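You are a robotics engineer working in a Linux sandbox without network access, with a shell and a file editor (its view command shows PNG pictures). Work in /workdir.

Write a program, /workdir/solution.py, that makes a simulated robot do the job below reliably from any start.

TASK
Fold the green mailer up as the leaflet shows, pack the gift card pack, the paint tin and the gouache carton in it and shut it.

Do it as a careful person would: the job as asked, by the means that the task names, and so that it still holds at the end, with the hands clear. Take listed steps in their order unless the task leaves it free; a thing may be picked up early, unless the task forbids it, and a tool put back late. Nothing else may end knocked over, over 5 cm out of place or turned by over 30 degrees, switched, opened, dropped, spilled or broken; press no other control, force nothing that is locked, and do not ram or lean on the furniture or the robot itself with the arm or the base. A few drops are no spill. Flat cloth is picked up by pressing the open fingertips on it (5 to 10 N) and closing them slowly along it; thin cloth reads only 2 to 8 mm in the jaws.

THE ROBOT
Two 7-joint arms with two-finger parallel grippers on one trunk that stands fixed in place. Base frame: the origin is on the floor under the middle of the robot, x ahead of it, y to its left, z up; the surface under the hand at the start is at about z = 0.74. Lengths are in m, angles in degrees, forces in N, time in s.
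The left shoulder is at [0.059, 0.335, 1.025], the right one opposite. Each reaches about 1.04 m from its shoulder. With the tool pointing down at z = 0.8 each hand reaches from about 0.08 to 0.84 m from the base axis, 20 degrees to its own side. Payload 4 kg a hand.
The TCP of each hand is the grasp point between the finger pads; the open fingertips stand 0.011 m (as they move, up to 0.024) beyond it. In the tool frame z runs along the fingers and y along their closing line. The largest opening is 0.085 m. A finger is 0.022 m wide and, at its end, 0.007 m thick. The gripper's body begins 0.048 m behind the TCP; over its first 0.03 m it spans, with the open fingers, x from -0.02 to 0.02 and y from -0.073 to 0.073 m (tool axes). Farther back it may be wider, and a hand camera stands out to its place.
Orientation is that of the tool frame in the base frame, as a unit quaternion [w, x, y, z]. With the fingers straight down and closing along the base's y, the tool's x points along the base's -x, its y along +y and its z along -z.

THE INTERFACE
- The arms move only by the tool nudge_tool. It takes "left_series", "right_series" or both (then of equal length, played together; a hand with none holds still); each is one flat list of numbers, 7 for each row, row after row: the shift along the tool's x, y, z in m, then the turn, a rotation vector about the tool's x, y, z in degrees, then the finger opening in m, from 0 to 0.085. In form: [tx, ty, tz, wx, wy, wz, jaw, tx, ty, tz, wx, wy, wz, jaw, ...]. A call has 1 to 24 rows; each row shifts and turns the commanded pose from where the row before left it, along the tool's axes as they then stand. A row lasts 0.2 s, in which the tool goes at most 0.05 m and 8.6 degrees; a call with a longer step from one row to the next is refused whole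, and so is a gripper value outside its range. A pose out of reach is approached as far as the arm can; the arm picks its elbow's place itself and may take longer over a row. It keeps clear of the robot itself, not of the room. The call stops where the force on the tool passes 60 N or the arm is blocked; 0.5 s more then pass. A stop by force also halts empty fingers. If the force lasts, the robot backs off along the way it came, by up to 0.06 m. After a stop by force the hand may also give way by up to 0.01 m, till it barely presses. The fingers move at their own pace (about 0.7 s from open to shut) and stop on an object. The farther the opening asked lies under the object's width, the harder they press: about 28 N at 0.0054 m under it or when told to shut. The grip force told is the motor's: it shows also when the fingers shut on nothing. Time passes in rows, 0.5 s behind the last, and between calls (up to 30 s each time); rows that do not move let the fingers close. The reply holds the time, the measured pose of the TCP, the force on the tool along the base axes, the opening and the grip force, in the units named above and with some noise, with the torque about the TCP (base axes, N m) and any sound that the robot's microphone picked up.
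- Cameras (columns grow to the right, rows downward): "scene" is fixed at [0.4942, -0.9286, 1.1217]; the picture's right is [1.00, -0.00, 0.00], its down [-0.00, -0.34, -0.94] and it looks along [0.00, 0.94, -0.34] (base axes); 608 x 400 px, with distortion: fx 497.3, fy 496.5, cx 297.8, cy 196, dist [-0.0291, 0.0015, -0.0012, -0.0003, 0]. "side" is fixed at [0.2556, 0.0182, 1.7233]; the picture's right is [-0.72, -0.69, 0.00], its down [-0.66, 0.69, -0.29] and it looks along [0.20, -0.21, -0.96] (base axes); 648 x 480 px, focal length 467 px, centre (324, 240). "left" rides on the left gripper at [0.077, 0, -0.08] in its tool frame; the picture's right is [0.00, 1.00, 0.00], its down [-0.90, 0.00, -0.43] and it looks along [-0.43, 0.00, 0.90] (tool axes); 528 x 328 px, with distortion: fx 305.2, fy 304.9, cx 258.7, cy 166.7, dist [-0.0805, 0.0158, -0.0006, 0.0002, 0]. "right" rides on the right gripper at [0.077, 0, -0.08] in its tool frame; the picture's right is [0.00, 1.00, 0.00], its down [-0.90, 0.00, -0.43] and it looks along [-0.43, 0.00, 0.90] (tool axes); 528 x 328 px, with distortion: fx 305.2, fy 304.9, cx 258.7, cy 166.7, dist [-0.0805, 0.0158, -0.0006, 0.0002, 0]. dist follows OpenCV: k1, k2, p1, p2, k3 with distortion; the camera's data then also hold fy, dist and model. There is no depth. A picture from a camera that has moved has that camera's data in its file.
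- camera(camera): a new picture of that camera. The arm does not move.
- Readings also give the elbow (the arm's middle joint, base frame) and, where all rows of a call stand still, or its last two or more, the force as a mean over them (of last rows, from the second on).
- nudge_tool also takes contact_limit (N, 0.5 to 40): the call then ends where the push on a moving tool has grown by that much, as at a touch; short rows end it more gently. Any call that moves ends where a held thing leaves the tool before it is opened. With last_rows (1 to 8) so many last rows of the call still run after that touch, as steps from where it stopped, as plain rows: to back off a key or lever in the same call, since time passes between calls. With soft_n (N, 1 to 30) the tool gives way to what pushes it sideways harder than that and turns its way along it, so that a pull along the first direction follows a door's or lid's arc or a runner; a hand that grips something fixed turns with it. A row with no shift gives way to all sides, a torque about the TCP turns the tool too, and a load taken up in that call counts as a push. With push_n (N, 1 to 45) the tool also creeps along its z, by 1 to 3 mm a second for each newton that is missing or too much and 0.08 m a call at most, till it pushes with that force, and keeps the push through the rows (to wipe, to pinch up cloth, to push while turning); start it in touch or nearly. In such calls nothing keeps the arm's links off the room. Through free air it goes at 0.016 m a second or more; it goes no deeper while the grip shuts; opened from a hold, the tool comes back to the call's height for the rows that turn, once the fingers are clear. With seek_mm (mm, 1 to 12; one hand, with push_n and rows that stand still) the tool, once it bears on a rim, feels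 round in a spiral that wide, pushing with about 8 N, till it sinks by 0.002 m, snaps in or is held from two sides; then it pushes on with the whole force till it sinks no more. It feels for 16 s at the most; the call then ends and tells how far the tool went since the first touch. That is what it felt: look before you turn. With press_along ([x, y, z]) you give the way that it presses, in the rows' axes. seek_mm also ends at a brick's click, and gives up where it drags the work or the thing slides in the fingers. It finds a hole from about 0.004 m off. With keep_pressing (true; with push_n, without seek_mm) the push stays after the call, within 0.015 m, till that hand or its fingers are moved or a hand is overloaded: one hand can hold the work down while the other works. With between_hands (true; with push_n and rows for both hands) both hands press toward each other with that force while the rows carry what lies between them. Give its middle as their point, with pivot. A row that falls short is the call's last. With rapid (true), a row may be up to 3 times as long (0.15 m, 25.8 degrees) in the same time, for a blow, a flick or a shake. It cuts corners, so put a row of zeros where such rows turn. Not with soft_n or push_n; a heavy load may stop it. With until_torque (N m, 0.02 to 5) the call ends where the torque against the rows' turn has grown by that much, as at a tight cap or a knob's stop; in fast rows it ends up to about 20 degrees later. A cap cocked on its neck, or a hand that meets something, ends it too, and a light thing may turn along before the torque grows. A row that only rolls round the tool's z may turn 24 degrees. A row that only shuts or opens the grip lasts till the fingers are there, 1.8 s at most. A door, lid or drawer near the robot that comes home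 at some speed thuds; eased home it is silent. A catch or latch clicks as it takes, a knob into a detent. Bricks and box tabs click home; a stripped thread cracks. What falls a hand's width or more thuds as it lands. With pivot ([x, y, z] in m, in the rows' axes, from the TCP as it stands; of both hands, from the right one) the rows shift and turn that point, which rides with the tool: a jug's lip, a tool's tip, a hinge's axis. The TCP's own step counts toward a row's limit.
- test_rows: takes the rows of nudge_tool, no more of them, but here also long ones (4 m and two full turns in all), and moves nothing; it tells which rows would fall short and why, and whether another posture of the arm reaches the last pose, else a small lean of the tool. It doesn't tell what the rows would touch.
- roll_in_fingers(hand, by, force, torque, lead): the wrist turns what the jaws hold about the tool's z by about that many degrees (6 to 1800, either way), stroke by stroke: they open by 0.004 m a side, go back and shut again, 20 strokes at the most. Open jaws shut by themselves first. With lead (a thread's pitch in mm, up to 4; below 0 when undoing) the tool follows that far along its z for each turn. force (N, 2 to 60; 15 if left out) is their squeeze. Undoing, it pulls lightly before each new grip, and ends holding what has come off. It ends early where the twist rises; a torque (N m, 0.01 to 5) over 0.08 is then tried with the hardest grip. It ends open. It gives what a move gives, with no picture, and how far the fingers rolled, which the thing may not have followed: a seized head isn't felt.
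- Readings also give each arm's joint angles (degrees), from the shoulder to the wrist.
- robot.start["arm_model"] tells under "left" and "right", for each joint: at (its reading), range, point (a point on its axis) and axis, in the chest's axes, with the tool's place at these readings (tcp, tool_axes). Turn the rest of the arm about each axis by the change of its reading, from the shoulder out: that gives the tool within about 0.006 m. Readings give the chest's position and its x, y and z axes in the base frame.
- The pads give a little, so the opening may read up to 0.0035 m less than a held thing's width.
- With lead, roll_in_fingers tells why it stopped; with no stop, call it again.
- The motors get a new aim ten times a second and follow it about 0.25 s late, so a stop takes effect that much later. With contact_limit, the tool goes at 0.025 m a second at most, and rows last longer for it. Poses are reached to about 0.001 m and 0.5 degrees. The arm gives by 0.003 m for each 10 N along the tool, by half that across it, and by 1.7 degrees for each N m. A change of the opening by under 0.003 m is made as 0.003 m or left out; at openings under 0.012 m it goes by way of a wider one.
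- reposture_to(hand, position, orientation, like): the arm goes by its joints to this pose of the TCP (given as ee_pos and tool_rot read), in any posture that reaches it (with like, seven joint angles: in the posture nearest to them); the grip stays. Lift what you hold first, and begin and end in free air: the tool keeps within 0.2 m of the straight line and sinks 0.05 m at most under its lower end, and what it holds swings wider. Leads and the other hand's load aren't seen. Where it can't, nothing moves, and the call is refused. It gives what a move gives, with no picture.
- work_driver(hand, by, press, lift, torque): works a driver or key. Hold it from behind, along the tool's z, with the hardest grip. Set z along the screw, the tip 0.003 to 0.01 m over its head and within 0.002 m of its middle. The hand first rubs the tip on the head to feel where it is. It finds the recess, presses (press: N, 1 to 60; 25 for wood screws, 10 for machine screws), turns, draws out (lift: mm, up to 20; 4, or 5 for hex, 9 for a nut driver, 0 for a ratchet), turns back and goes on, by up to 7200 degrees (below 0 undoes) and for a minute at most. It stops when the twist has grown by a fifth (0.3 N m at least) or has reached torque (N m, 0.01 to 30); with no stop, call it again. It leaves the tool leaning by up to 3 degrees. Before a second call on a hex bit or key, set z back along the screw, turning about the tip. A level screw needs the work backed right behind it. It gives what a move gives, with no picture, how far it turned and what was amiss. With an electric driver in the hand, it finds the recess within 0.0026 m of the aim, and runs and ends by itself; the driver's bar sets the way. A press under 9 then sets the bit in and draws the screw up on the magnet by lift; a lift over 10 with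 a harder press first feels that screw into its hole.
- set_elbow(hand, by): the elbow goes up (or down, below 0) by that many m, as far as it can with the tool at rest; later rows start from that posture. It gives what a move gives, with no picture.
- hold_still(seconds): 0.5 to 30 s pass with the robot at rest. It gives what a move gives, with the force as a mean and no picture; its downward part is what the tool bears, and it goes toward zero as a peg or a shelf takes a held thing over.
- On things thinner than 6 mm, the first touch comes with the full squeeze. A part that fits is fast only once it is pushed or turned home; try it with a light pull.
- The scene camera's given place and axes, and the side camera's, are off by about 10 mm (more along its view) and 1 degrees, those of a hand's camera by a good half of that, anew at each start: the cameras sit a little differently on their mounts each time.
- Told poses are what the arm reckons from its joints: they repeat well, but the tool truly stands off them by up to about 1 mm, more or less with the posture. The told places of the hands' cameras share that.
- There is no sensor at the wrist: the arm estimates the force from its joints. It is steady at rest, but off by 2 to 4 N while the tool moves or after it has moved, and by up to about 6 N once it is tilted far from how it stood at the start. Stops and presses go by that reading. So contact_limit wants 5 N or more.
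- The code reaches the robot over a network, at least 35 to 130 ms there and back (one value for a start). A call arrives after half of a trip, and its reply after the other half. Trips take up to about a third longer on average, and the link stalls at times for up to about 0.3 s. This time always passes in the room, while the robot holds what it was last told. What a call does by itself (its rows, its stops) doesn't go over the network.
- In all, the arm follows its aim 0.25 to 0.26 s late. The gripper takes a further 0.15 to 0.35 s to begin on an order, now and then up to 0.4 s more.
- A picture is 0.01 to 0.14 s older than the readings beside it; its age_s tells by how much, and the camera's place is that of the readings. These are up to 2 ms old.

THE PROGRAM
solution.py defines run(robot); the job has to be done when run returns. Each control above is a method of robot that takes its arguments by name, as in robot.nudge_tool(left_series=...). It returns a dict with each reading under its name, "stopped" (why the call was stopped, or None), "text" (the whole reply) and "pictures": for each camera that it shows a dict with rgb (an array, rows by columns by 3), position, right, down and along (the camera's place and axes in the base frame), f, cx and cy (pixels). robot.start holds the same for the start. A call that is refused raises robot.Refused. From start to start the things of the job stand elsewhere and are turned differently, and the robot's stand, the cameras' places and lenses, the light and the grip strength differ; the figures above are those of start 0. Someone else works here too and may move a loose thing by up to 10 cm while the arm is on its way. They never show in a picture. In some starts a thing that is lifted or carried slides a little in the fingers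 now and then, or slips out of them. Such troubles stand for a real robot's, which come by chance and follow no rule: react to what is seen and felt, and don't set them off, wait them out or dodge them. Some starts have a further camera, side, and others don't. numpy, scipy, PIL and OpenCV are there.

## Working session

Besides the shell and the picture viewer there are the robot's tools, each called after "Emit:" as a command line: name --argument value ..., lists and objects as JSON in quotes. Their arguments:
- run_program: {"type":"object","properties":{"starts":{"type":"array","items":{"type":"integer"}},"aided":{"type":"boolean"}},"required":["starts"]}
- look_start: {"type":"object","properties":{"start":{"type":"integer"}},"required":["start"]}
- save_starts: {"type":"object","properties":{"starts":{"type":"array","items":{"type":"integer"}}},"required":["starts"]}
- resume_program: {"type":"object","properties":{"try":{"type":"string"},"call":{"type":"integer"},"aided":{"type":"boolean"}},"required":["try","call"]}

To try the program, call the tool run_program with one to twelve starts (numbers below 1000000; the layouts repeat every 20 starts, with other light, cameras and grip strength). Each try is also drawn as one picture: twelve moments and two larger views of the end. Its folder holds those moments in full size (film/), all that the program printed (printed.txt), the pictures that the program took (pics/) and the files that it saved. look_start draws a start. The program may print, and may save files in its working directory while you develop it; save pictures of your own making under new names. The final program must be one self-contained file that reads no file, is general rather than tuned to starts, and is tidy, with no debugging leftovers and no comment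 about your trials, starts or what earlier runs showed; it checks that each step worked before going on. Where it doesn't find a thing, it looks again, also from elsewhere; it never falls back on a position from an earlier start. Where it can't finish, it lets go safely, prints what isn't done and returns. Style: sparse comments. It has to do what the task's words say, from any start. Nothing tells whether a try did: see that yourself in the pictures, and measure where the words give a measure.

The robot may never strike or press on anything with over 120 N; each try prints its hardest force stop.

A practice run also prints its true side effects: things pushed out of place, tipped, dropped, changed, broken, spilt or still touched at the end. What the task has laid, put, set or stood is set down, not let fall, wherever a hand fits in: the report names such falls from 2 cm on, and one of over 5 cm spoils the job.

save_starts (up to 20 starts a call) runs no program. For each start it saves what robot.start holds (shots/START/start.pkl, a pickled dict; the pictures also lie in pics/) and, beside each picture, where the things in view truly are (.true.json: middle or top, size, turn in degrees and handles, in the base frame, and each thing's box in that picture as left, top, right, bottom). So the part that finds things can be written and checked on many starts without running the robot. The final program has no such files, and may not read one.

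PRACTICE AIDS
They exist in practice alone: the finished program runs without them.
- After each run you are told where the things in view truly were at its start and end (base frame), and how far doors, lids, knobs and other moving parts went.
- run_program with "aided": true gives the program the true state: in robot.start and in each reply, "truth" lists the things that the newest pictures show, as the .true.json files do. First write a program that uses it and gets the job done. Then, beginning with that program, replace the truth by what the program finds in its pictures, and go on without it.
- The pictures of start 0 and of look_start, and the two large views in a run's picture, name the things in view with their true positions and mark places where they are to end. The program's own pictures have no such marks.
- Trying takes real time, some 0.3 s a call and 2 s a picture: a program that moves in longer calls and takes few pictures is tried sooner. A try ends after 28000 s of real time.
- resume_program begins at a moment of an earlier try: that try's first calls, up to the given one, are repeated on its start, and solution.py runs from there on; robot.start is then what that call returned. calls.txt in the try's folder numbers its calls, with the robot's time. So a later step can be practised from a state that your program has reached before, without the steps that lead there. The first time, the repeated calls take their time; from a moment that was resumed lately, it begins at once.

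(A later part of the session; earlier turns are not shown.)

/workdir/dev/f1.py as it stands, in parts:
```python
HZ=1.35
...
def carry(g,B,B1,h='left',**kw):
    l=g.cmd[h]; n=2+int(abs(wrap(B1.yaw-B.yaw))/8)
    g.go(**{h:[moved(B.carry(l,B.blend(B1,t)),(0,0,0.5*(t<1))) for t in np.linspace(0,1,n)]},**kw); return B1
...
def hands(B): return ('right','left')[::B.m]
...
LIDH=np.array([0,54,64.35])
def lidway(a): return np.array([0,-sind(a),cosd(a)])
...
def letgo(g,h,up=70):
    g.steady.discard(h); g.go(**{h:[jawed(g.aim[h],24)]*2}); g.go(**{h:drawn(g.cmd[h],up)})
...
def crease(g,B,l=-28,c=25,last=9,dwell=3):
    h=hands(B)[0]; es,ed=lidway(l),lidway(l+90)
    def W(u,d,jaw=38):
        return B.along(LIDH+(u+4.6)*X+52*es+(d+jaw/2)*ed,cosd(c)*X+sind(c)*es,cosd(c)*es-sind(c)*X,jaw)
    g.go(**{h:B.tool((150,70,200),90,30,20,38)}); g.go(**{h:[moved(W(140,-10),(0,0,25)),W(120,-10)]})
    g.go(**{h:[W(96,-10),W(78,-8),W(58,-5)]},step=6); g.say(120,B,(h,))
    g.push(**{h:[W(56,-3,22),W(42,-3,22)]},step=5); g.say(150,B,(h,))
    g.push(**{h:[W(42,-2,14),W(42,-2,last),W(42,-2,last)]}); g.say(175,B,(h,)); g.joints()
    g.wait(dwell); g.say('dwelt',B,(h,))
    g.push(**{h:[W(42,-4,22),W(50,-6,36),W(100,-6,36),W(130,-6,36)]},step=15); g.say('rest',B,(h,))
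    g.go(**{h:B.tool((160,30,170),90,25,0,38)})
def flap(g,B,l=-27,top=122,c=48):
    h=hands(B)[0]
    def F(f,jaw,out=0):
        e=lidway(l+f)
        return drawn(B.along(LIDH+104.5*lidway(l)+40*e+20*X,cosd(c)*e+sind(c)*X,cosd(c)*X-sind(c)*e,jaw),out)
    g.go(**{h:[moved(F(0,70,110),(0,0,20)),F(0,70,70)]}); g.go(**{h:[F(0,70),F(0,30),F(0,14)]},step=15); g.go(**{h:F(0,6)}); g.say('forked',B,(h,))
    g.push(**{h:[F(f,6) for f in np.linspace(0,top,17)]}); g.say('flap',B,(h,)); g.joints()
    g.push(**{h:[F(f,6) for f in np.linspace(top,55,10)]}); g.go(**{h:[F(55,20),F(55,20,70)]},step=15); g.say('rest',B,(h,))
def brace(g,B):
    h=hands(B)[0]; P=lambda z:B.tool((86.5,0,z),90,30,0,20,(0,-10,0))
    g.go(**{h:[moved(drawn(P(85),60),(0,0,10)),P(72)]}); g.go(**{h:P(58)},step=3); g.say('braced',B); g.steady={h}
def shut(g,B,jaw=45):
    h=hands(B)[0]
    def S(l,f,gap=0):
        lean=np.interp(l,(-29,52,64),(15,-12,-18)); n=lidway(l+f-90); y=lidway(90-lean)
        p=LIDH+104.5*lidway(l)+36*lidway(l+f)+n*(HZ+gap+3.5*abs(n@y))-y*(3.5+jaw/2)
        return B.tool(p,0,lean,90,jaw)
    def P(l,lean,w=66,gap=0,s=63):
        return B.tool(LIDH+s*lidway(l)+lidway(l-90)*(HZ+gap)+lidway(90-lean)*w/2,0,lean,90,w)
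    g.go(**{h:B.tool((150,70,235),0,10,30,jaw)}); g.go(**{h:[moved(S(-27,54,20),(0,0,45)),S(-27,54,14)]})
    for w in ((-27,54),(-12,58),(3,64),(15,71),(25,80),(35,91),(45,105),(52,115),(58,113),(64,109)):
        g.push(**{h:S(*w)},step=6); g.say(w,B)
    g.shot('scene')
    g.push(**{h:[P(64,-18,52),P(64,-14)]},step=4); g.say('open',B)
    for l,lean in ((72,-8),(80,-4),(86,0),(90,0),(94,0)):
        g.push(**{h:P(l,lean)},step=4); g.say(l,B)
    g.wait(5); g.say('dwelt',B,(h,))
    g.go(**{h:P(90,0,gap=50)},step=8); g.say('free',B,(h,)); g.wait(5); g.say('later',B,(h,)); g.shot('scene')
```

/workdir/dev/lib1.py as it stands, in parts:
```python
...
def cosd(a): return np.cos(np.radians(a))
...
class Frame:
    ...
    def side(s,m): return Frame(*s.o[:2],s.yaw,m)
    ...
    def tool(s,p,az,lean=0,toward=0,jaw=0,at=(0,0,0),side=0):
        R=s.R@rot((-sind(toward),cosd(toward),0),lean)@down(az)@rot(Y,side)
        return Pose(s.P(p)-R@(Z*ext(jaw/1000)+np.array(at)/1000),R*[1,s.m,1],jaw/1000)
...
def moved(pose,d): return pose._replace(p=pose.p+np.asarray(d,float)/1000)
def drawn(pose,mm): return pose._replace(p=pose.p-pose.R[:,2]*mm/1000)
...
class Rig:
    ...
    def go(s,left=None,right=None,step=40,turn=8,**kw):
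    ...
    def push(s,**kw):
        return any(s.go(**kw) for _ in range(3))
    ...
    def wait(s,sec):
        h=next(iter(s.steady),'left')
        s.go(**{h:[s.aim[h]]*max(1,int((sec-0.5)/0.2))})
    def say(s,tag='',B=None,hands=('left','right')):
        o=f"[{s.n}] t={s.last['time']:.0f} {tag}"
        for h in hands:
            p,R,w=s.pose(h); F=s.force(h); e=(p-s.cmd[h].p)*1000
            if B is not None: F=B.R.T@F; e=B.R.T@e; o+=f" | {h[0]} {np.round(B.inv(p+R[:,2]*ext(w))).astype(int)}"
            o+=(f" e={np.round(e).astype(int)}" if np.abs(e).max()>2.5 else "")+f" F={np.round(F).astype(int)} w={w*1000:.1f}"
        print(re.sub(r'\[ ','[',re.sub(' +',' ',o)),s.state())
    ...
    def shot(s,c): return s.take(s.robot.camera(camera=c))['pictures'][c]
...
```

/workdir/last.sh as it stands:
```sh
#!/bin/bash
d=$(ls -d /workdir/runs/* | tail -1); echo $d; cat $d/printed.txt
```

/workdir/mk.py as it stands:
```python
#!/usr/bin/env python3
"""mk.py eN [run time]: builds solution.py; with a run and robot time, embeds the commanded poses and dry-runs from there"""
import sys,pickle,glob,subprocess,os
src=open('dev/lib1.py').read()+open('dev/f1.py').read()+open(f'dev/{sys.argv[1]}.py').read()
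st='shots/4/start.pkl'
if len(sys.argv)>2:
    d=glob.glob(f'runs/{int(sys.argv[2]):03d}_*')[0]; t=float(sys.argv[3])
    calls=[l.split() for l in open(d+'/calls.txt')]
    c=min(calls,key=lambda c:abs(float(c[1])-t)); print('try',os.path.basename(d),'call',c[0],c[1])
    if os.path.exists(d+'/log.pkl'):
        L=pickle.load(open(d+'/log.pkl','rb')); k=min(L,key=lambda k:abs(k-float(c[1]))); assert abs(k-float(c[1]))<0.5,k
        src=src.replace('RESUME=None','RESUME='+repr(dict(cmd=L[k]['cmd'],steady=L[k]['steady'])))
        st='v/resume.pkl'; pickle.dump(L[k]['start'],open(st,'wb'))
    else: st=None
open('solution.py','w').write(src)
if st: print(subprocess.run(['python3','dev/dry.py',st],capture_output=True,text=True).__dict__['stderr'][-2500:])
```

Emit:
resume_program --try "039_start4" --call 186 --aided true

```text
start 4: the program ran to its end; ended at 405 s after 34 calls; force stops 0; side effects: mailer left roll is still touched; picture: runs/040_start4/film.png
truly, at the start (base frame, m): green mailer middle [0.453, -0.18, 0.741], turned -98.0 degrees; gift card pack middle [0.484, 0.228, 0.752], turned -92.0 degrees; green mailer inside top [0.457, -0.181, 0.743], turned -98.0 degrees; paint tin middle [0.394, 0.227, 0.752], turned -87.0 degrees; gouache carton middle [0.567, 0.228, 0.753], turned -88.0 degrees; green mailer back wall middle [0.538, -0.192, 0.741], turned to -0.0 degrees (shut 90.0, open 0.0); green mailer left back ear middle [0.551, -0.084, 0.741], turned to 0.0 degrees (shut 90.0, open 0.0); goods tray middle [0.479, 0.228, 0.745], turned -90.0 degrees; green mailer left outer wall middle [0.469, -0.061, 0.741], turned to -0.0 degrees (shut 90.0, open 0.0); green mailer lid middle [0.621, -0.203, 0.741], turned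 to -0.0 degrees (shut 90.0, open 0.0); green mailer left lid wing middle [0.635, -0.104, 0.741], turned to 0.0 degrees (shut 90.0, open 0.0); green mailer left wall top middle [0.474, -0.027, 0.741], turned to 0.0 degrees (shut 90.0, open 0.0); green mailer right back ear middle [0.522, -0.299, 0.741], turned to 0.0 degrees (shut 90.0, open 0.0); green mailer front wall middle [0.369, -0.169, 0.741], turned to 0.0 degrees (shut 90.0, open 0.0); green mailer left inner wall middle [0.479, 0.007, 0.741], turned to 0.0 degrees (shut 90.0, open 0.0); green mailer left front ear middle [0.385, -0.061, 0.741], turned to -0.0 degrees (shut 90.0, open 0.0)
truly, at the end (base frame, m): green mailer middle [0.443, -0.22, 0.741], turned -91.0 degrees; gift card pack middle [0.484, 0.228, 0.752], turned -92.0 degrees; green mailer inside top [0.447, -0.22, 0.743], turned -91.0 degrees; paint tin middle [0.394, 0.227, 0.752], turned -87.0 degrees; gouache carton middle [0.567, 0.228, 0.753], turned -88.0 degrees; green mailer left wall top middle [0.443, -0.136, 0.805], turned to 84.7 degrees (shut 90.0, open 0.0); green mailer left outer wall middle [0.444, -0.132, 0.773], turned to 90.4 degrees (shut 90.0, open 0.0); green mailer left inner wall middle [0.443, -0.139, 0.774], turned to 94.6 degrees (shut 90.0, open 0.0); green mailer left front ear middle [0.413, -0.135, 0.772], turned to 90.0 degrees (shut 90.0, open 0.0); green mailer left back ear middle [0.473, -0.136, 0.771], turned to 90.0 degrees (shut 90.0, open 0.0); green mailer left lid wing middle [0.495, -0.137, 0.862], turned to 73.0 degrees (shut 90.0, open 0.0); green mailer front wall middle [0.389, -0.22, 0.773], turned to 89.9 degrees (shut 90.0, open 0.0); green mailer right wall top middle [0.442, -0.306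, 0.804], turned to 91.1 degrees (shut 90.0, open 0.0); green mailer lid middle [0.515, -0.221, 0.853], turned to -22.0 degrees (shut 90.0, open 0.0); green mailer right lid wing middle [0.493, -0.296, 0.862], turned to 95.2 degrees (shut 90.0, open 0.0); green mailer tuck flap middle [0.514, -0.221, 0.921], turned to 67.2 degrees (shut 90.0, open 0.0)
truly, parts that move: green mailer back wall turns from 90 (shut) to 0 (open) degrees: -0 at the start, -0 to 90.8 on the way, 90.6 at the end; green mailer left back ear turns from 90 (shut) to 0 (open) degrees: 0 at the start, 0 to 90 on the way, 90 at the end; green mailer left outer wall turns from 90 (shut) to 0 (open) degrees: -0 at the start, -0 to 90.4 on the way, 90.4 at the end; green mailer lid turns from 90 (shut) to 0 (open) degrees: -0 at the start, -30.6 to -0 on the way, -22 at the end; green mailer left lid wing turns from 90 (shut) to 0 (open) degrees: 0 at the start, -22.8 to 164.6 on the way, 73 at the end; green mailer left wall top turns from 90 (shut) to 0 (open) degrees: 0 at the start, 0 to 84.7 on the way, 84.7 at the end; green mailer right back ear turns from 90 (shut) to 0 (open) degrees: 0 at the start, 0 to 89.5 on the way, 89.5 at the end; green mailer front wall turns from 90 (shut) to 0 (open) degrees: 0 at the start, 0 to 90.5 on the way, 89.9 at the end
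 (-12, 58) | l [-97 0 59] e=[-2 0 6] F=[0 0 11] w=20.7 | r [1 80 189] F=[0 3 1] w=44.9 [0.443, -0.22, 0.741] -90 0 llw=73 l=-14 rlw=95 tf=61
[16] t=378 (3, 64) | l [-97 0 59] e=[-2 0 6] F=[0 -1 11] w=20.7 | r [1 44 182] F=[0 1 3] w=44.9 [0.443, -0.22, 0.741] -90 0 llw=73 l=-11 rlw=95 tf=84
[17] t=380 (15, 71) | l [-96 0 59] e=[-1 0 6] F=[0 0 11] w=20.7 | r [1 21 169] e=[1 3 0] F=[0 2 4] w=45.3 [0.443, -0.22, 0.741] -90 0 llw=73 l=-11 rlw=95 tf=98
[18] t=381 (25, 80) | l [-96 0 59] e=[-1 0 6] F=[0 0 11] w=20.7 | r [1 2 153] F=[-1 0 4] w=45.3 [0.443, -0.22, 0.741] -90 0 llw=73 l=-11 rlw=95 tf=118
[19] t=383 (35, 91) | l [-96 0 59] e=[-1 0 6] F=[0 0 11] w=20.7 | r [1 -9 134] F=[1 0 4] w=45.3 [0.443, -0.22, 0.741] -90 0 llw=73 l=-11 rlw=95 tf=127
[20] t=384 (45, 105) | l [-96 0 59] e=[-1 0 6] F=[0 0 11] w=20.7 | r [2 -13 112] e=[1 3 -1] F=[1 2 1] w=44.9 [0.443, -0.22, 0.741] -90 0 llw=73 l=-22 rlw=95 tf=67
[21] t=385 (52, 115) | l [-96 0 59] e=[-1 0 6] F=[1 0 11] w=20.7 | r [2 -13 99] F=[1 0 3] w=44.9 [0.443, -0.22, 0.741] -90 0 llw=73 l=-22 rlw=95 tf=67
[22] t=386 (58, 113) | l [-96 0 59] e=[-1 0 6] F=[0 0 11] w=20.7 | r [1 -18 91] F=[-1 -1 2] w=44.9 [0.443, -0.22, 0.741] -90 0 llw=73 l=-22 rlw=95
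[23] t=387 (64, 109) | l [-96 0 59] e=[-1 0 6] F=[1 0 11] w=20.7 | r [2 -21 82] e=[2 3 -1] F=[1 0 2] w=44.9 [0.443, -0.22, 0.741] -90 0 llw=73 l=-22 rlw=95
[25] t=388 open | l [-96 0 59] e=[-1 0 6] F=[1 0 11] w=20.7 | r [1 -32 84] F=[0 2 2] w=66.0 [0.443, -0.22, 0.741] -90 0 llw=73 l=-22
[26] t=389 72 | l [-96 0 59] e=[-1 0 6] F=[1 0 11] w=20.7 | r [1 -35 80] e=[1 3 0] F=[-1 1 1] w=66.0 [0.443, -0.22, 0.741] -90 0 llw=73 l=-22
[27] t=390 80 | l [-96 0 59] e=[-1 0 6] F=[1 0 10] w=20.7 | r [1 -38 74] F=[-1 2 1] w=66.0 [0.443, -0.22, 0.741] -90 0 llw=73 l=-22
[28] t=391 86 | l [-96 0 59] e=[-1 0 6] F=[0 0 12] w=20.7 | r [1 -39 69] e=[1 3 -1] F=[1 1 2] w=66.0 [0.443, -0.22, 0.741] -90 0 llw=73 l=-22
[29] t=392 90 | l [-96 0 59] e=[-1 0 6] F=[0 0 11] w=20.7 | r [1 -39 65] e=[1 3 -1] F=[1 1 2] w=66.0 [0.443, -0.22, 0.741] -91 0 llw=73 l=-22
[30] t=393 94 | l [-96 0 59] e=[-1 0 6] F=[1 0 11] w=20.7 | r [1 -39 60] e=[1 3 -1] F=[-1 1 2] w=66.0 [0.443, -0.22, 0.741] -91 0 llw=73
[31] t=398 dwelt | r [1 -39 60] e=[1 3 -1] F=[0 1 1] w=66.0 [0.443, -0.22, 0.741] -91 0 llw=73
[32] t=400 free | r [1 -40 115] F=[1 1 2] w=66.0 [0.443, -0.22, 0.741] -91 0 llw=73 l=-22 rlw=95 tf=67
[33] t=405 later | r [2 -40 115] F=[1 1 2] w=66.0 [0.443, -0.22, 0.741] -91 0 llw=73 l=-22 rlw=95 tf=67
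```

```bash
cd /workdir; ./last.sh | cut -c1-200 | head -16
```

```text
/workdir/runs/040_start4
[3] t=351 forked | l [21 119 192] F=[-2 1 -2] w=6.0 [0.442, -0.219, 0.742] -90 0 llw=89 l=-27 rlw=95
[4] t=356 flap | l [22 61 160] e=[2 -1 6] F=[-5 3 0] w=6.9 [0.443, -0.22, 0.741] -91 0 llw=73 l=-16 rlw=95 tf=112
   q [34.3, 70.7, -22.6, 118.5, 7.3, -98.8, -64.0] [25.8, 29.3, 23.8, 127.8, -25.8, 27.2, -71.9]
[6] t=361 rest | l [74 60 233] F=[-3 1 -3] w=20.0 [0.442, -0.22, 0.742] -90 0 llw=73 l=-26 rlw=95 tf=55
[11] t=369 braced | l [97 0 59] e=[2 0 6] F=[0 -1 11] w=20.7 | r [-63 -53 106] F=[1 0 2] w=23.9 [0.443, -0.22, 0.741] -90 0 llw=73 rlw=95
[14] t=374 (-27, 54) | l [-97 0 59] e=[-2 0 6] F=[0 -1 12] w=20.7 | r [2 116 184] F=[1 0 0] w=44.9 [0.443, -0.22, 0.741] -90 0 llw=73 l=-26 rlw=95 tf=55
[15] t=376 (-12, 58) | l [-97 0 59] e=[-2 0 6] F=[0 0 11] w=20.7 | r [1 80 189] F=[0 3 1] w=44.9 [0.443, -0.22, 0.741] -90 0 llw=73 l=-14 rlw=95 tf=61
[16] t=378 (3, 64) | l [-97 0 59] e=[-2 0 6] F=[0 -1 11] w=20.7 | r [1 44 182] F=[0 1 3] w=44.9 [0.443, -0.22, 0.741] -90 0 llw=73 l=-11 rlw=95 tf=84
[17] t=380 (15, 71) | l [-96 0 59] e=[-1 0 6] F=[0 0 11] w=20.7 | r [1 21 169] e=[1 3 0] F=[0 2 4] w=45.3 [0.443, -0.22, 0.741] -90 0 llw=73 l=-11 rlw=95 tf=98
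[18] t=381 (25, 80) | l [-96 0 59] e=[-1 0 6] F=[0 0 11] w=20.7 | r [1 2 153] F=[-1 0 4] w=45.3 [0.443, -0.22, 0.741] -90 0 llw=73 l=-11 rlw=95 tf=118
[19] t=383 (35, 91) | l [-96 0 59] e=[-1 0 6] F=[0 0 11] w=20.7 | r [1 -9 134] F=[1 0 4] w=45.3 [0.443, -0.22, 0.741] -90 0 llw=73 l=-11 rlw=95 tf=127
[20] t=384 (45, 105) | l [-96 0 59] e=[-1 0 6] F=[0 0 11] w=20.7 | r [2 -13 112] e=[1 3 -1] F=[1 2 1] w=44.9 [0.443, -0.22, 0.741] -90 0 llw=73 l=-22 rlw=95 tf=67
[21] t=385 (52, 115) | l [-96 0 59] e=[-1 0 6] F=[1 0 11] w=20.7 | r [2 -13 99] F=[1 0 3] w=44.9 [0.443, -0.22, 0.741] -90 0 llw=73 l=-22 rlw=95 tf=67
[22] t=386 (58, 113) | l [-96 0 59] e=[-1 0 6] F=[0 0 11] w=20.7 | r [1 -18 91] F=[-1 -1 2] w=44.9 [0.443, -0.22, 0.741] -90 0 llw=73 l=-22 rlw=95
[23] t=387 (64, 109) | l [-96 0 59] e=[-1 0 6] F=[1 0 11] w=20.7 | r [2 -21 82] e=[2 3 -1] F=[1 0 2] w=44.9 [0.443, -0.22, 0.741] -90 0 llw=73 l=-22 rlw=95
```

```bash
cd /workdir; python3 - <<'E'
s=open('dev/f1.py').read()
s=s.replace("LIDH+104.5*lidway(l)+40*e+20*X","LIDH+104.5*lidway(l)+36*e+12*X").replace("def flap(g,B,l=-27,top=122,c=48)","def flap(g,B,l=-27,top=118,c=25)")
s=s.replace("P=lambda z:B.tool((86.5,0,z),90,30,0,20,(0,-10,0))","P=lambda z:B.tool((86.5,-10,z),90,38,0,20,(0,-10,0))")
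open('dev/f1.py','w').write(s)
E
for p in "0.44,-0.22" "0.44,-0.15" "0.47,-0.18" "0.44,-0.08" "0.47,-0.08"; do cat > dev/e18.py <<E
def run(robot):
    g=Rig(robot); B=Frame(0.44,-0.22,-90)
    B=carry(g,B,Frame($p,-90),'right',left=moved(g.cmd['left'],(0,50,0))); M=B.side(-1)
    flap(g,M); g.shot('scene')
    letgo(g,'right'); brace(g,M); shut(g,B)
E
echo $p; ./mk.py e18 39 343; done
```

```text
0.44,-0.22
try 039_start4 call 186 342.8
DRY 2 flap 258 g.go(**{h:[moved(F(0,70,110),(0,0,20)),F(0,70,70)]}); g.go(* {'left far': 0.815, 'left q6': 114.909}
DRY 3 flap 258 g.go(**{h:[moved(F(0,70,110),(0,0,20)),F(0,70,70)]}); g.go(* {'left far': 0.787, 'left q6': 110.227}
DRY 4 flap 258 g.go(**{h:[moved(F(0,70,110),(0,0,20)),F(0,70,70)]}); g.go(* {'left far': 0.771}
DRY 5 <genexpr> 104 return any(s.go(**kw) for _ in range(3)) {'left far': 0.771, 'left q7': 264.154}
DRY 6 <genexpr> 104 return any(s.go(**kw) for _ in range(3)) {'left q7': 264.173}
DRY 23 <genexpr> 104 return any(s.go(**kw) for _ in range(3)) {'right q6 low': 11.715}
DRY 24 <genexpr> 104 return any(s.go(**kw) for _ in range(3)) {'right q6 low': 11.814}

0.44,-0.15
try 039_start4 call 186 342.8
DRY 2 flap 258 g.go(**{h:[moved(F(0,70,110),(0,0,20)),F(0,70,70)]}); g.go(* {'left far': 0.786, 'left q6': 118.276}
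DRY 3 flap 258 g.go(**{h:[moved(F(0,70,110),(0,0,20)),F(0,70,70)]}); g.go(* {'left far': 0.756, 'left q6': 113.504}
DRY 4 flap 258 g.go(**{h:[moved(F(0,70,110),(0,0,20)),F(0,70,70)]}); g.go(* {'left far': 0.737, 'left q6': 110.047}
DRY 5 <genexpr> 104 return any(s.go(**kw) for _ in range(3)) {'left far': 0.737, 'left q6': 110.047, 'left q6 low': 10.242, 'left q7': 272.291}
DRY 6 <genexpr> 104 return any(s.go(**kw) for _ in range(3)) {'left q7': 272.307, 'left q6 low': 8.135}

0.47,-0.18
try 039_start4 call 186 342.8
DRY 2 flap 258 g.go(**{h:[moved(F(0,70,110),(0,0,20)),F(0,70,70)]}); g.go(* {'left far': 0.824, 'left q6': 116.895}
DRY 3 flap 258 g.go(**{h:[moved(F(0,70,110),(0,0,20)),F(0,70,70)]}); g.go(* {'left far': 0.794, 'left q6': 112.311}
DRY 4 flap 258 g.go(**{h:[moved(F(0,70,110),(0,0,20)),F(0,70,70)]}); g.go(* {'left far': 0.777, 'left q6': 109.008}
DRY 5 <genexpr> 104 return any(s.go(**kw) for _ in range(3)) {'left far': 0.777, 'left q6': 109.008, 'left q6 low': 10.222, 'left q7': 267.849}
DRY 6 <genexpr> 104 return any(s.go(**kw) for _ in range(3)) {'left q7': 267.851, 'left q6 low': 10.997}

0.44,-0.08
try 039_start4 call 186 342.8
DRY 2 flap 258 g.go(**{h:[moved(F(0,70,110),(0,0,20)),F(0,70,70)]}); g.go(* {'left far': 0.764, 'left q6': 121.769}
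DRY 3 flap 258 g.go(**{h:[moved(F(0,70,110),(0,0,20)),F(0,70,70)]}); g.go(* {'left far': 0.73, 'left q6': 111.607}
DRY 5 <genexpr> 104 return any(s.go(**kw) for _ in range(3)) {'left q6 low': 5.149, 'left q7': 279.583}
DRY 6 <genexpr> 104 return any(s.go(**kw) for _ in range(3)) {'left q7': 279.583, 'left q6 low': 1.89}

0.47,-0.08
try 039_start4 call 186 342.8
DRY 2 flap 258 g.go(**{h:[moved(F(0,70,110),(0,0,20)),F(0,70,70)]}); g.go(* {'left far': 0.791, 'left q6': 121.645}
DRY 3 flap 258 g.go(**{h:[moved(F(0,70,110),(0,0,20)),F(0,70,70)]}); g.go(* {'left far': 0.757, 'left q6': 116.987}
DRY 4 flap 258 g.go(**{h:[moved(F(0,70,110),(0,0,20)),F(0,70,70)]}); g.go(* {'left far': 0.736, 'left q6': 113.617}
DRY 5 <genexpr> 104 return any(s.go(**kw) for _ in range(3)) {'left far': 0.736, 'left q6': 113.617, 'left q6 low': 6.327, 'left q7': 276.95}
DRY 6 <genexpr> 104 return any(s.go(**kw) for _ in range(3)) {'left q7': 276.95, 'left q6 low': 2.109}
DRY 13 shut 272 g.go(**{h:B.tool((150,70,235),0,10,30,jaw)}); g.go(**{h:[mov {'right far': 0.729, 'right q6': 116.686}
```

```bash
cd /workdir; python3 - <<'E'
s=open('dev/f1.py').read()
s=s.replace("LIDH+104.5*lidway(l)+36*e+12*X","LIDH+104.5*lidway(l)+40*e+20*X").replace("def flap(g,B,l=-27,top=118,c=25)","def flap(g,B,l=-27,top=108,c=48)")
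s=s.replace("g.go(**{h:[moved(W(140,-10),(0,0,25)),W(120,-10)]})\n    g.go(**{h:[W(96,-10),W(78,-8),W(58,-5)]},step=6)","g.go(**{h:[moved(W(140,-12),(0,0,25)),W(122,-12)]})\n    g.go(**{h:[W(96,-12),W(78,-8),W(58,-5)]},step=6)")
open('dev/f1.py','w').write(s)
E
cat > dev/e18.py <<E
def run(robot):
    g=Rig(robot); B=Frame(0.42,-0.11,-90)
    B=carry(g,B,Frame(0.44,-0.22,-90),'right'); M=B.side(-1)
    flap(g,M); crease(g,M); g.shot('scene')
    letgo(g,'right'); brace(g,M); shut(g,B)
E
./mk.py e18 39 324
```

```text
try 039_start4 call 177 324.1
```

Emit:
resume_program --try "039_start4" --call 177 --aided true

```text
start 4: the program ran to its end; ended at 413 s after 44 calls; force stops 0; side effects: mailer flap is still touched; mailer left roll is still touched; picture: runs/041_start4/film.png
truly, at the start (base frame, m): green mailer middle [0.453, -0.18, 0.741], turned -98.0 degrees; gift card pack middle [0.484, 0.228, 0.752], turned -92.0 degrees; green mailer inside top [0.457, -0.181, 0.743], turned -98.0 degrees; paint tin middle [0.394, 0.227, 0.752], turned -87.0 degrees; gouache carton middle [0.567, 0.228, 0.753], turned -88.0 degrees; green mailer back wall middle [0.538, -0.192, 0.741], turned to -0.0 degrees (shut 90.0, open 0.0); green mailer left back ear middle [0.551, -0.084, 0.741], turned to 0.0 degrees (shut 90.0, open 0.0); goods tray middle [0.479, 0.228, 0.745], turned -90.0 degrees; green mailer left outer wall middle [0.469, -0.061, 0.741], turned to -0.0 degrees (shut 90.0, open 0.0); green mailer lid middle [0.621, -0.203, 0.741], turned to -0.0 degrees (shut 90.0, open 0.0); green mailer left lid wing middle [0.635, -0.104, 0.741], turned to 0.0 degrees (shut 90.0, open 0.0); green mailer left wall top middle [0.474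, -0.027, 0.741], turned to 0.0 degrees (shut 90.0, open 0.0); green mailer right back ear middle [0.522, -0.299, 0.741], turned to 0.0 degrees (shut 90.0, open 0.0); green mailer front wall middle [0.369, -0.169, 0.741], turned to 0.0 degrees (shut 90.0, open 0.0); green mailer left inner wall middle [0.479, 0.007, 0.741], turned to 0.0 degrees (shut 90.0, open 0.0); green mailer left front ear middle [0.385, -0.061, 0.741], turned to -0.0 degrees (shut 90.0, open 0.0)
truly, at the end (base frame, m): green mailer middle [0.442, -0.219, 0.741], turned -90.0 degrees; gift card pack middle [0.484, 0.228, 0.752], turned -92.0 degrees; paint tin middle [0.394, 0.227, 0.752], turned -87.0 degrees; gouache carton middle [0.567, 0.228, 0.753], turned -88.0 degrees; green mailer tuck flap middle [0.383, -0.219, 0.86], turned to 50.8 degrees (shut 90.0, open 0.0); green mailer left wall top middle [0.442, -0.135, 0.805], turned to 85.0 degrees (shut 90.0, open 0.0); green mailer left lid wing middle [0.438, -0.145, 0.817], turned to 96.9 degrees (shut 90.0, open 0.0); green mailer left outer wall middle [0.442, -0.131, 0.773], turned to 90.3 degrees (shut 90.0, open 0.0); green mailer left inner wall middle [0.442, -0.138, 0.774], turned to 94.3 degrees (shut 90.0, open 0.0); green mailer left back ear middle [0.471, -0.134, 0.771], turned to 89.8 degrees (shut 90.0, open 0.0); green mailer lid middle [0.452, -0.219, 0.836], turned to 52.4 degrees (shut 90.0, open 0.0); green mailer right lid wing middle [0.439, -0.294, 0.817], turned to 95.1 degrees (shut 90.0, open 0.0); green mailer front wall middle [0.388, -0.219, 0.773], turned to 90.7 degrees (shut 90.0, open 0.0); green mailer right wall top middle [0.442, -0.304, 0.804], turned to 91.1 degrees (shut 90.0, open 0.0); green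 mailer back wall middle [0.495, -0.219, 0.773], turned to 91.1 degrees (shut 90.0, open 0.0); green mailer right front ear middle [0.412, -0.304, 0.771], turned to 89.5 degrees (shut 90.0, open 0.0)
truly, parts that move: green mailer back wall turns from 90 (shut) to 0 (open) degrees: -0 at the start, -0 to 91.1 on the way, 91.1 at the end; green mailer left back ear turns from 90 (shut) to 0 (open) degrees: 0 at the start, 0 to 90 on the way, 89.8 at the end; green mailer left outer wall turns from 90 (shut) to 0 (open) degrees: -0 at the start, -0 to 90.4 on the way, 90.3 at the end; green mailer lid turns from 90 (shut) to 0 (open) degrees: -0 at the start, -30.6 to 86 on the way, 52.4 at the end; green mailer left lid wing turns from 90 (shut) to 0 (open) degrees: 0 at the start, -22.8 to 169.7 on the way, 96.9 at the end; green mailer left wall top turns from 90 (shut) to 0 (open) degrees: 0 at the start, 0 to 85 on the way, 85 at the end; green mailer right back ear turns from 90 (shut) to 0 (open) degrees: 0 at the start, 0 to 89.5 on the way, 89.5 at the end; green mailer front wall turns from 90 (shut) to 0 (open) degrees: 0 at the start, 0 to 91.2 on the way, 90.7 at the end
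] w=20.7 | r [0 78 190] F=[0 2 1] w=44.9 [0.44, -0.219, 0.741] -90 0 llw=97 l=-13 rlw=95 tf=57
[26] t=386 (3, 64) | l [-94 -10 58] e=[1 0 6] F=[0 0 10] w=20.7 | r [0 43 183] F=[0 3 2] w=44.9 [0.44, -0.219, 0.741] -90 0 llw=97 l=1 rlw=95 tf=64
[27] t=388 (15, 71) | l [-94 -10 58] e=[1 0 6] F=[0 0 10] w=20.7 | r [0 17 170] F=[-2 0 2] w=44.9 [0.44, -0.219, 0.741] -90 0 llw=97 l=14 rlw=95 tf=71
[28] t=389 (25, 80) | l [-94 -10 58] e=[1 0 6] F=[0 0 10] w=20.7 | r [0 1 154] F=[-1 0 3] w=45.3 [0.44, -0.219, 0.741] -90 0 llw=97 l=24 rlw=95 tf=79
[29] t=391 (35, 91) | l [-94 -10 58] e=[1 0 6] F=[0 0 10] w=20.7 | r [0 -11 135] F=[2 0 3] w=45.3 [0.44, -0.219, 0.741] -90 0 llw=97 l=33 rlw=95 tf=89
[30] t=392 (45, 105) | l [-94 -10 58] e=[1 0 6] F=[0 0 10] w=20.7 | r [0 -16 114] F=[0 -2 6] w=45.3 [0.44, -0.219, 0.741] -90 0 llw=97 l=44 rlw=95 tf=102
[31] t=393 (52, 115) | l [-93 -9 58] e=[1 1 6] F=[1 1 9] w=20.7 | r [0 -16 101] F=[0 -1 4] w=45.3 [0.442, -0.219, 0.741] -90 0 llw=97 l=50 rlw=95 tf=110
[32] t=394 (58, 113) | l [-93 -9 58] e=[1 1 6] F=[1 2 9] w=20.7 | r [0 -19 94] F=[-1 -1 3] w=46.5 [0.442, -0.219, 0.741] -90 0 llw=97 l=55 rlw=95 tf=110
[33] t=395 (64, 109) | l [-93 -9 58] e=[1 1 6] F=[1 1 9] w=20.7 | r [0 -23 85] F=[0 0 4] w=46.5 [0.442, -0.219, 0.741] -90 0 llw=97 l=63 rlw=95 tf=108
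[35] t=396 open | l [-93 -9 58] e=[1 1 6] F=[1 1 9] w=20.7 | r [0 -33 86] F=[0 2 3] w=66.7 [0.442, -0.219, 0.741] -90 0 llw=97 l=60 rlw=95 tf=81
[36] t=397 72 | l [-93 -9 58] e=[1 1 6] F=[1 1 9] w=20.7 | r [0 -38 82] F=[1 1 4] w=66.5 [0.442, -0.219, 0.741] -90 0 llw=97 l=68 rlw=95 tf=63
[37] t=398 80 | l [-93 -9 58] e=[1 1 6] F=[1 2 9] w=20.7 | r [0 -41 76] F=[0 -1 4] w=66.5 [0.442, -0.219, 0.741] -90 0 llw=97 l=77 rlw=95 tf=60
[38] t=399 86 | l [-93 -9 58] e=[1 1 6] F=[1 2 9] w=20.7 | r [0 -42 72] F=[0 0 6] w=66.5 [0.442, -0.219, 0.741] -90 0 llw=97 l=83 rlw=95 tf=60
[39] t=400 90 | l [-93 -9 58] e=[1 1 6] F=[1 2 9] w=20.7 | r [0 -40 68] F=[1 -1 8] w=66.7 [0.442, -0.219, 0.741] -90 0 llw=97 l=85 rlw=95 tf=54
[40] t=401 94 | l [-93 -9 58] e=[1 1 6] F=[1 2 9] w=20.7 | r [0 -38 66] e=[0 4 5] F=[0 2 11] w=68.1 [0.442, -0.219, 0.741] -90 0 llw=97 l=86 rlw=95 tf=50
[41] t=406 dwelt | r [0 -38 66] e=[0 4 4] F=[0 2 10] w=68.1 [0.442, -0.219, 0.741] -90 0 llw=97 l=86 rlw=95 tf=50
[42] t=408 free | r [0 -42 116] F=[1 0 1] w=66.5 [0.442, -0.219, 0.741] -90 0 llw=97 l=52 rlw=95 tf=50
[43] t=413 later | r [0 -42 116] F=[1 0 1] w=66.5 [0.442, -0.219, 0.741] -90 0 llw=97 l=52 rlw=95 tf=51
```

```bash
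cd /workdir; ./last.sh | cut -c1-200 | head -22
```

```text
/workdir/runs/041_start4
[4] t=334 forked | l [21 119 192] F=[-2 2 -2] w=6.4 [0.443, -0.22, 0.742] -90 0 llw=62 l=-27 rlw=95
[5] t=340 flap | l [21 62 167] e=[1 0 3] F=[-4 3 -1] w=3.2 [0.442, -0.22, 0.742] -90 0 llw=62 l=-18 rlw=95 tf=100
   q [25.3, 66.2, -36.6, 121.1, 2.4, -84.4, -63.1] [25.8, 29.4, 23.8, 127.8, -25.7, 27.3, -71.8]
[7] t=346 rest | l [72 61 233] F=[-2 1 -3] w=20.0 [0.442, -0.22, 0.742] -90 0 llw=62 l=-26 rlw=95 tf=50
[10] t=357 120 | l [63 66 116] F=[-1 2 -3] w=38.0 [0.443, -0.22, 0.742] -91 0 llw=118 l=-26 tf=50
   STOP 11 stopped in row 5 (left hand): the held thing left the tool; the commanded pose is now the measured one
[12] t=360 150 | l [47 71 114] F=[-1 3 -3] w=22.3 [0.441, -0.219, 0.743] -91 1 llw=149 l=-28 tf=49
[13] t=362 175 | l [47 77 112] F=[-2 2 -2] w=8.7 [0.441, -0.219, 0.743] -90 0 llw=170 l=-28 tf=49
   q [-10.6, 89.3, -77.3, 79.7, 18.0, 33.6, 48.6] [25.6, 29.1, 23.7, 127.8, -25.8, 27.5, -71.7]
[14] t=364 dwelt | l [47 76 111] F=[-2 2 -3] w=8.7 [0.441, -0.219, 0.743] -90 0 llw=170 l=-28 tf=49
[15] t=367 rest | l [134 67 116] F=[-4 3 -3] w=35.7 [0.44, -0.219, 0.742] -90 0 llw=97 rlw=95
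[21] t=377 braced | l [94 -10 58] e=[-1 0 6] F=[0 0 10] w=20.7 | r [-61 -54 107] F=[1 1 2] w=23.9 [0.44, -0.219, 0.741] -90 0 llw=97 rlw=95
[24] t=382 (-27, 54) | l [-94 -10 58] e=[1 0 6] F=[0 0 10] w=20.7 | r [0 114 185] F=[-1 -1 0] w=44.9 [0.44, -0.219, 0.741] -90 0 llw=97 l=-26 rlw=95 tf=50
[25] t=384 (-12, 58) | l [-94 -10 58] e=[1 0 6] F=[0 0 10] w=20.7 | r [0 78 190] F=[0 2 1] w=44.9 [0.44, -0.219, 0.741] -90 0 llw=97 l=-13 rlw=95 tf=57
[26] t=386 (3, 64) | l [-94 -10 58] e=[1 0 6] F=[0 0 10] w=20.7 | r [0 43 183] F=[0 3 2] w=44.9 [0.44, -0.219, 0.741] -90 0 llw=97 l=1 rlw=95 tf=64
[27] t=388 (15, 71) | l [-94 -10 58] e=[1 0 6] F=[0 0 10] w=20.7 | r [0 17 170] F=[-2 0 2] w=44.9 [0.44, -0.219, 0.741] -90 0 llw=97 l=14 rlw=95 tf=71
[28] t=389 (25, 80) | l [-94 -10 58] e=[1 0 6] F=[0 0 10] w=20.7 | r [0 1 154] F=[-1 0 3] w=45.3 [0.44, -0.219, 0.741] -90 0 llw=97 l=24 rlw=95 tf=79
[29] t=391 (35, 91) | l [-94 -10 58] e=[1 0 6] F=[0 0 10] w=20.7 | r [0 -11 135] F=[2 0 3] w=45.3 [0.44, -0.219, 0.741] -90 0 llw=97 l=33 rlw=95 tf=89
[30] t=392 (45, 105) | l [-94 -10 58] e=[1 0 6] F=[0 0 10] w=20.7 | r [0 -16 114] F=[0 -2 6] w=45.3 [0.44, -0.219, 0.741] -90 0 llw=97 l=44 rlw=95 tf=102
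[31] t=393 (52, 115) | l [-93 -9 58] e=[1 1 6] F=[1 1 9] w=20.7 | r [0 -16 101] F=[0 -1 4] w=45.3 [0.442, -0.219, 0.741] -90 0 llw=97 l=50 rlw=95 tf=110
[32] t=394 (58, 113) | l [-93 -9 58] e=[1 1 6] F=[1 2 9] w=20.7 | r [0 -19 94] F=[-1 -1 3] w=46.5 [0.442, -0.219, 0.741] -90 0 llw=97 l=55 rlw=95 tf=110
```

```bash
cd /workdir; python3 - <<'E'
import numpy as np
from scipy.optimize import brentq
sind=lambda a:np.sin(np.radians(a)); cosd=lambda a:np.cos(np.radians(a))
w=lambda a:np.array([-sind(a),cosd(a)]); H=np.array([54,64.35])
for l,f,r in ((35,91,36),(45,105,36),(52,117,36),(58,115,36),(64,110,32),(70,105,25),(75,101,18)):
    p=H+104.5*w(l)+r*w(l+f)+1.35*w(l+f-90)
    g=lambda lam:(p-45*w(90-lam)-H)@w(l-90)-(1.35-2.5)
    try: lam=brentq(g,-50,60)
    except: lam=np.nan
    print(l,f,r,p.round(1),'lam',round(lam,1),'s',round((p-45*w(90-lam)-H)@w(l),1),'tip',(H+104.5*w(l)+57.5*w(l+f)).round(1))
E
python3 - <<'E'
s=open('/workdir/dev/f1.py').read()
a=s.index('def shut(')
s=s[:a]+'''def shut(g,B,jaw=45):
    h=hands(B)[0]
    def S(l,f,r,lean,gap=0):
        n=lidway(l+f-90); y=lidway(90-lean)
        p=LIDH+104.5*lidway(l)+r*lidway(l+f)+n*(HZ+gap+3.5*abs(n@y))-y*(3.5+jaw/2)
        return B.tool(p,0,lean,90,jaw)
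    def P(l,lean,w=62,gap=0,s=63):
        return B.tool(LIDH+s*lidway(l)+lidway(l-90)*(HZ+gap-3)+lidway(90-lean)*w/2,0,lean,90,w)
    g.go(**{h:B.tool((150,70,235),0,10,30,jaw)}); g.go(**{h:[moved(S(-27,52,36,15,20),(0,0,45)),S(-27,52,36,15,14)]})
    g.push(**{h:[S(*w) for w in ((-27,52,36,15),(-12,58,36,10),(3,64,36,5),(15,71,36,1),(25,80,36,-2),(35,91,36,-5))]},step=6); g.say(35,B,(h,))
    for w in ((45,105,36,-9),(52,117,36,-12),(58,115,36,-15),(64,110,32,-17),(70,105,25,-15),(75,101,18,-10)):
        g.push(**{h:S(*w)},step=6); g.say(w,B,(h,))
    g.push(**{h:[P(77,-9,52),P(79,-7)]},step=4); g.say('open',B)
    for l,lean in ((85,-2),(90,0),(94,0)):
        g.push(**{h:P(l,lean)},step=4); g.say(l,B,(h,))
    g.shot('scene'); g.wait(3); g.say('dwelt',B,(h,))
    g.go(**{h:P(90,0,gap=50)},step=8); g.say('free',B,(h,)); g.wait(5); g.say('later',B,(h,)); g.shot('scene')
    g.steady=set(); k=hands(B)[1]; g.go(**{k:drawn(g.cmd[k],60)}); g.wait(10); g.say('alone',B,(h,))
'''
open('/workdir/dev/f1.py','w').write(s)
open('/workdir/dev/e18.py','w').write('''def run(robot):
    g=Rig(robot); B=Frame(0.44,-0.22,-90); shut(g,B)
''')
E
./mk.py e18 41 377
```

```text
35 91 36 [-35.9 129.9] lam 4.2 s 76.8 tip [-52.5 116.2]
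45 105 36 [-39.1 107.7] lam -4.0 s 67.0 tip [-48.6  88.4]
52 117 36 [-36.5  93.6] lam -6.5 s 57.3 tip [-39.3  72.2]
58 115 36 [-40.3  84.2] lam -13.4 s 58.9 tip [-41.6  62.7]
64 110 32 [-44.6  78.5] lam -14.8 s 60.7 tip [-45.9  53. ]
70 105 25 [-47.7  75.3] lam -11.3 s 60.9 tip [-49.2  42.8]
75 101 18 [-49.5  73.5] lam -6.9 s 60.6 tip [-51.  34.]
try 041_start4 call 198 376.6
```

```bash
cd /workdir; sed -i 's/((45,105,36,-9),(52,117,36,-12),(58,115,36,-15),(64,110,32,-17),(70,105,25,-15),(75,101,18,-10))/((45,105,36,-6),(52,117,36,-8),(58,115,36,-13),(64,110,32,-15),(70,105,25,-11),(75,101,18,-7))/; s/\[P(77,-9,52),P(79,-7)\]/[P(76,-7,52),P(78,-6)]/' dev/f1.py; ./mk.py e18 41 377
```

```text
try 041_start4 call 198 376.6
```

Emit:
resume_program --try "041_start4" --call 198 --aided true

```text
start 4: the program ran to its end; ended at 421 s after 23 calls; force stops 0; side effects: none; picture: runs/042_start4/film.png
truly, at the start (base frame, m): green mailer middle [0.453, -0.18, 0.741], turned -98.0 degrees; gift card pack middle [0.484, 0.228, 0.752], turned -92.0 degrees; green mailer inside top [0.457, -0.181, 0.743], turned -98.0 degrees; paint tin middle [0.394, 0.227, 0.752], turned -87.0 degrees; gouache carton middle [0.567, 0.228, 0.753], turned -88.0 degrees; green mailer back wall middle [0.538, -0.192, 0.741], turned to -0.0 degrees (shut 90.0, open 0.0); green mailer left back ear middle [0.551, -0.084, 0.741], turned to 0.0 degrees (shut 90.0, open 0.0); goods tray middle [0.479, 0.228, 0.745], turned -90.0 degrees; green mailer left outer wall middle [0.469, -0.061, 0.741], turned to -0.0 degrees (shut 90.0, open 0.0); green mailer lid middle [0.621, -0.203, 0.741], turned to -0.0 degrees (shut 90.0, open 0.0); green mailer left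 lid wing middle [0.635, -0.104, 0.741], turned to 0.0 degrees (shut 90.0, open 0.0); green mailer left wall top middle [0.474, -0.027, 0.741], turned to 0.0 degrees (shut 90.0, open 0.0); green mailer right back ear middle [0.522, -0.299, 0.741], turned to 0.0 degrees (shut 90.0, open 0.0); green mailer front wall middle [0.369, -0.169, 0.741], turned to 0.0 degrees (shut 90.0, open 0.0); green mailer left inner wall middle [0.479, 0.007, 0.741], turned to 0.0 degrees (shut 90.0, open 0.0); green mailer left front ear middle [0.385, -0.061, 0.741], turned to -0.0 degrees (shut 90.0, open 0.0)
truly, at the end (base frame, m): green mailer middle [0.439, -0.22, 0.741], turned -91.0 degrees; gift card pack middle [0.484, 0.228, 0.752], turned -92.0 degrees; paint tin middle [0.394, 0.227, 0.752], turned -87.0 degrees; gouache carton middle [0.567, 0.228, 0.753], turned -88.0 degrees; green mailer lid middle [0.439, -0.22, 0.802], turned to 91.5 degrees (shut 90.0, open 0.0); green mailer left wall top middle [0.441, -0.135, 0.805], turned to 85.2 degrees (shut 90.0, open 0.0); green mailer front wall middle [0.385, -0.219, 0.773], turned to 89.4 degrees (shut 90.0, open 0.0); green mailer tuck flap middle [0.388, -0.219, 0.772], turned to 88.1 degrees (shut 90.0, open 0.0); green mailer left outer wall middle [0.441, -0.131, 0.773], turned to 89.6 degrees (shut 90.0, open 0.0); green mailer left inner wall middle [0.44, -0.139, 0.774], turned to 94.2 degrees (shut 90.0, open 0.0); green mailer left lid wing middle [0.442, -0.146, 0.779], turned to 96.9 degrees (shut 90.0, open 0.0); green mailer left front ear middle [0.41, -0.134, 0.772], turned to 89.5 degrees (shut 90.0, open 0.0); green mailer right wall top middle [0.437, -0.305, 0.804], turned to 91.0 degrees (shut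 90.0, open 0.0); green mailer right lid wing middle [0.439, -0.295, 0.779], turned to 95.1 degrees (shut 90.0, open 0.0); green mailer right front ear middle [0.407, -0.305, 0.772], turned to 89.5 degrees (shut 90.0, open 0.0); green mailer right inner wall middle [0.437, -0.301, 0.773], turned to 88.3 degrees (shut 90.0, open 0.0)
truly, parts that move: green mailer back wall turns from 90 (shut) to 0 (open) degrees: -0 at the start, -0 to 91.2 on the way, 91 at the end; green mailer left back ear turns from 90 (shut) to 0 (open) degrees: 0 at the start, 0 to 90 on the way, 89.5 at the end; green mailer left outer wall turns from 90 (shut) to 0 (open) degrees: -0 at the start, -0 to 90.4 on the way, 89.6 at the end; green mailer lid turns from 90 (shut) to 0 (open) degrees: -0 at the start, -29.9 to 91.5 on the way, 91.5 at the end; green mailer left lid wing turns from 90 (shut) to 0 (open) degrees: 0 at the start, 0 to 169.7 on the way, 96.9 at the end; green mailer left wall top turns from 90 (shut) to 0 (open) degrees: 0 at the start, 0 to 85.2 on the way, 85.2 at the end; green mailer right back ear turns from 90 (shut) to 0 (open) degrees: 0 at the start, 0 to 0 on the way, 0 at the end; green mailer front wall turns from 90 (shut) to 0 (open) degrees: 0 at the start, 0 to 91.2 on the way, 89.4 at the end
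[4] t=388 35 | r [0 -12 134] F=[1 0 5] w=45.3 [0.44, -0.219, 0.741] -90 0 llw=97 l=34 rlw=95 tf=88
[5] t=390 (45, 105, 36, -6) | r [0 -17 113] F=[-1 -1 4] w=45.3 [0.441, -0.219, 0.741] -90 0 llw=97 l=45 rlw=95 tf=101
[6] t=391 (52, 117, 36, -8) | r [1 -15 100] F=[2 -2 5] w=46.5 [0.442, -0.219, 0.741] -90 0 llw=97 l=51 rlw=95 tf=111
[7] t=392 (58, 115, 36, -13) | r [1 -18 92] F=[1 0 4] w=46.5 [0.442, -0.219, 0.741] -90 0 llw=97 l=56 rlw=95 tf=112
[8] t=393 (64, 110, 32, -15) | r [1 -21 87] F=[-1 3 5] w=46.7 [0.442, -0.219, 0.741] -90 0 llw=97 l=60 rlw=95 tf=110
   STOP 9 stopped in row 1 (right hand): the held thing left the tool; the commanded pose is now the measured one
[10] t=395 (70, 105, 25, -11) | r [0 -25 81] F=[1 0 3] w=45.3 [0.441, -0.219, 0.741] -90 0 llw=97 l=69 rlw=95 tf=104
[11] t=396 (75, 101, 18, -7) | r [0 -26 78] F=[0 0 8] w=45.3 [0.441, -0.219, 0.741] -90 0 llw=97 l=74 rlw=95 tf=102
[12] t=397 open | l [-93 -10 59] e=[1 0 7] F=[2 1 1] w=20.0 | r [0 -38 73] F=[0 3 4] w=62.3 [0.439, -0.22, 0.741] -91 0 llw=97 l=78 rlw=95 tf=100
[13] t=398 85 | r [0 -40 68] F=[0 2 6] w=62.1 [0.439, -0.22, 0.741] -91 0 llw=97 l=85 rlw=95 tf=95
[14] t=399 90 | r [0 -40 63] F=[0 1 4] w=62.1 [0.439, -0.22, 0.741] -91 0 llw=97 l=92 rlw=95 tf=88
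[15] t=400 94 | r [-1 -37 62] e=[0 2 3] F=[1 1 10] w=63.3 [0.439, -0.22, 0.741] -91 0 llw=97 l=92 rlw=95 tf=88
[17] t=403 dwelt | r [-1 -37 62] e=[0 2 3] F=[1 1 10] w=63.3 [0.439, -0.22, 0.741] -91 0 llw=97 l=92 rlw=95 tf=88
[18] t=405 free | r [0 -39 113] F=[-1 0 3] w=62.1 [0.439, -0.22, 0.741] -91 0 llw=97 l=92 rlw=95 tf=88
[19] t=410 later | r [0 -39 113] F=[-1 0 3] w=62.1 [0.439, -0.22, 0.741] -91 0 llw=97 l=92 rlw=95 tf=88
[23] t=421 alone | r [0 -39 113] F=[0 1 2] w=62.1 [0.439, -0.22, 0.741] -91 0 llw=97 l=92 rlw=95 tf=88
```

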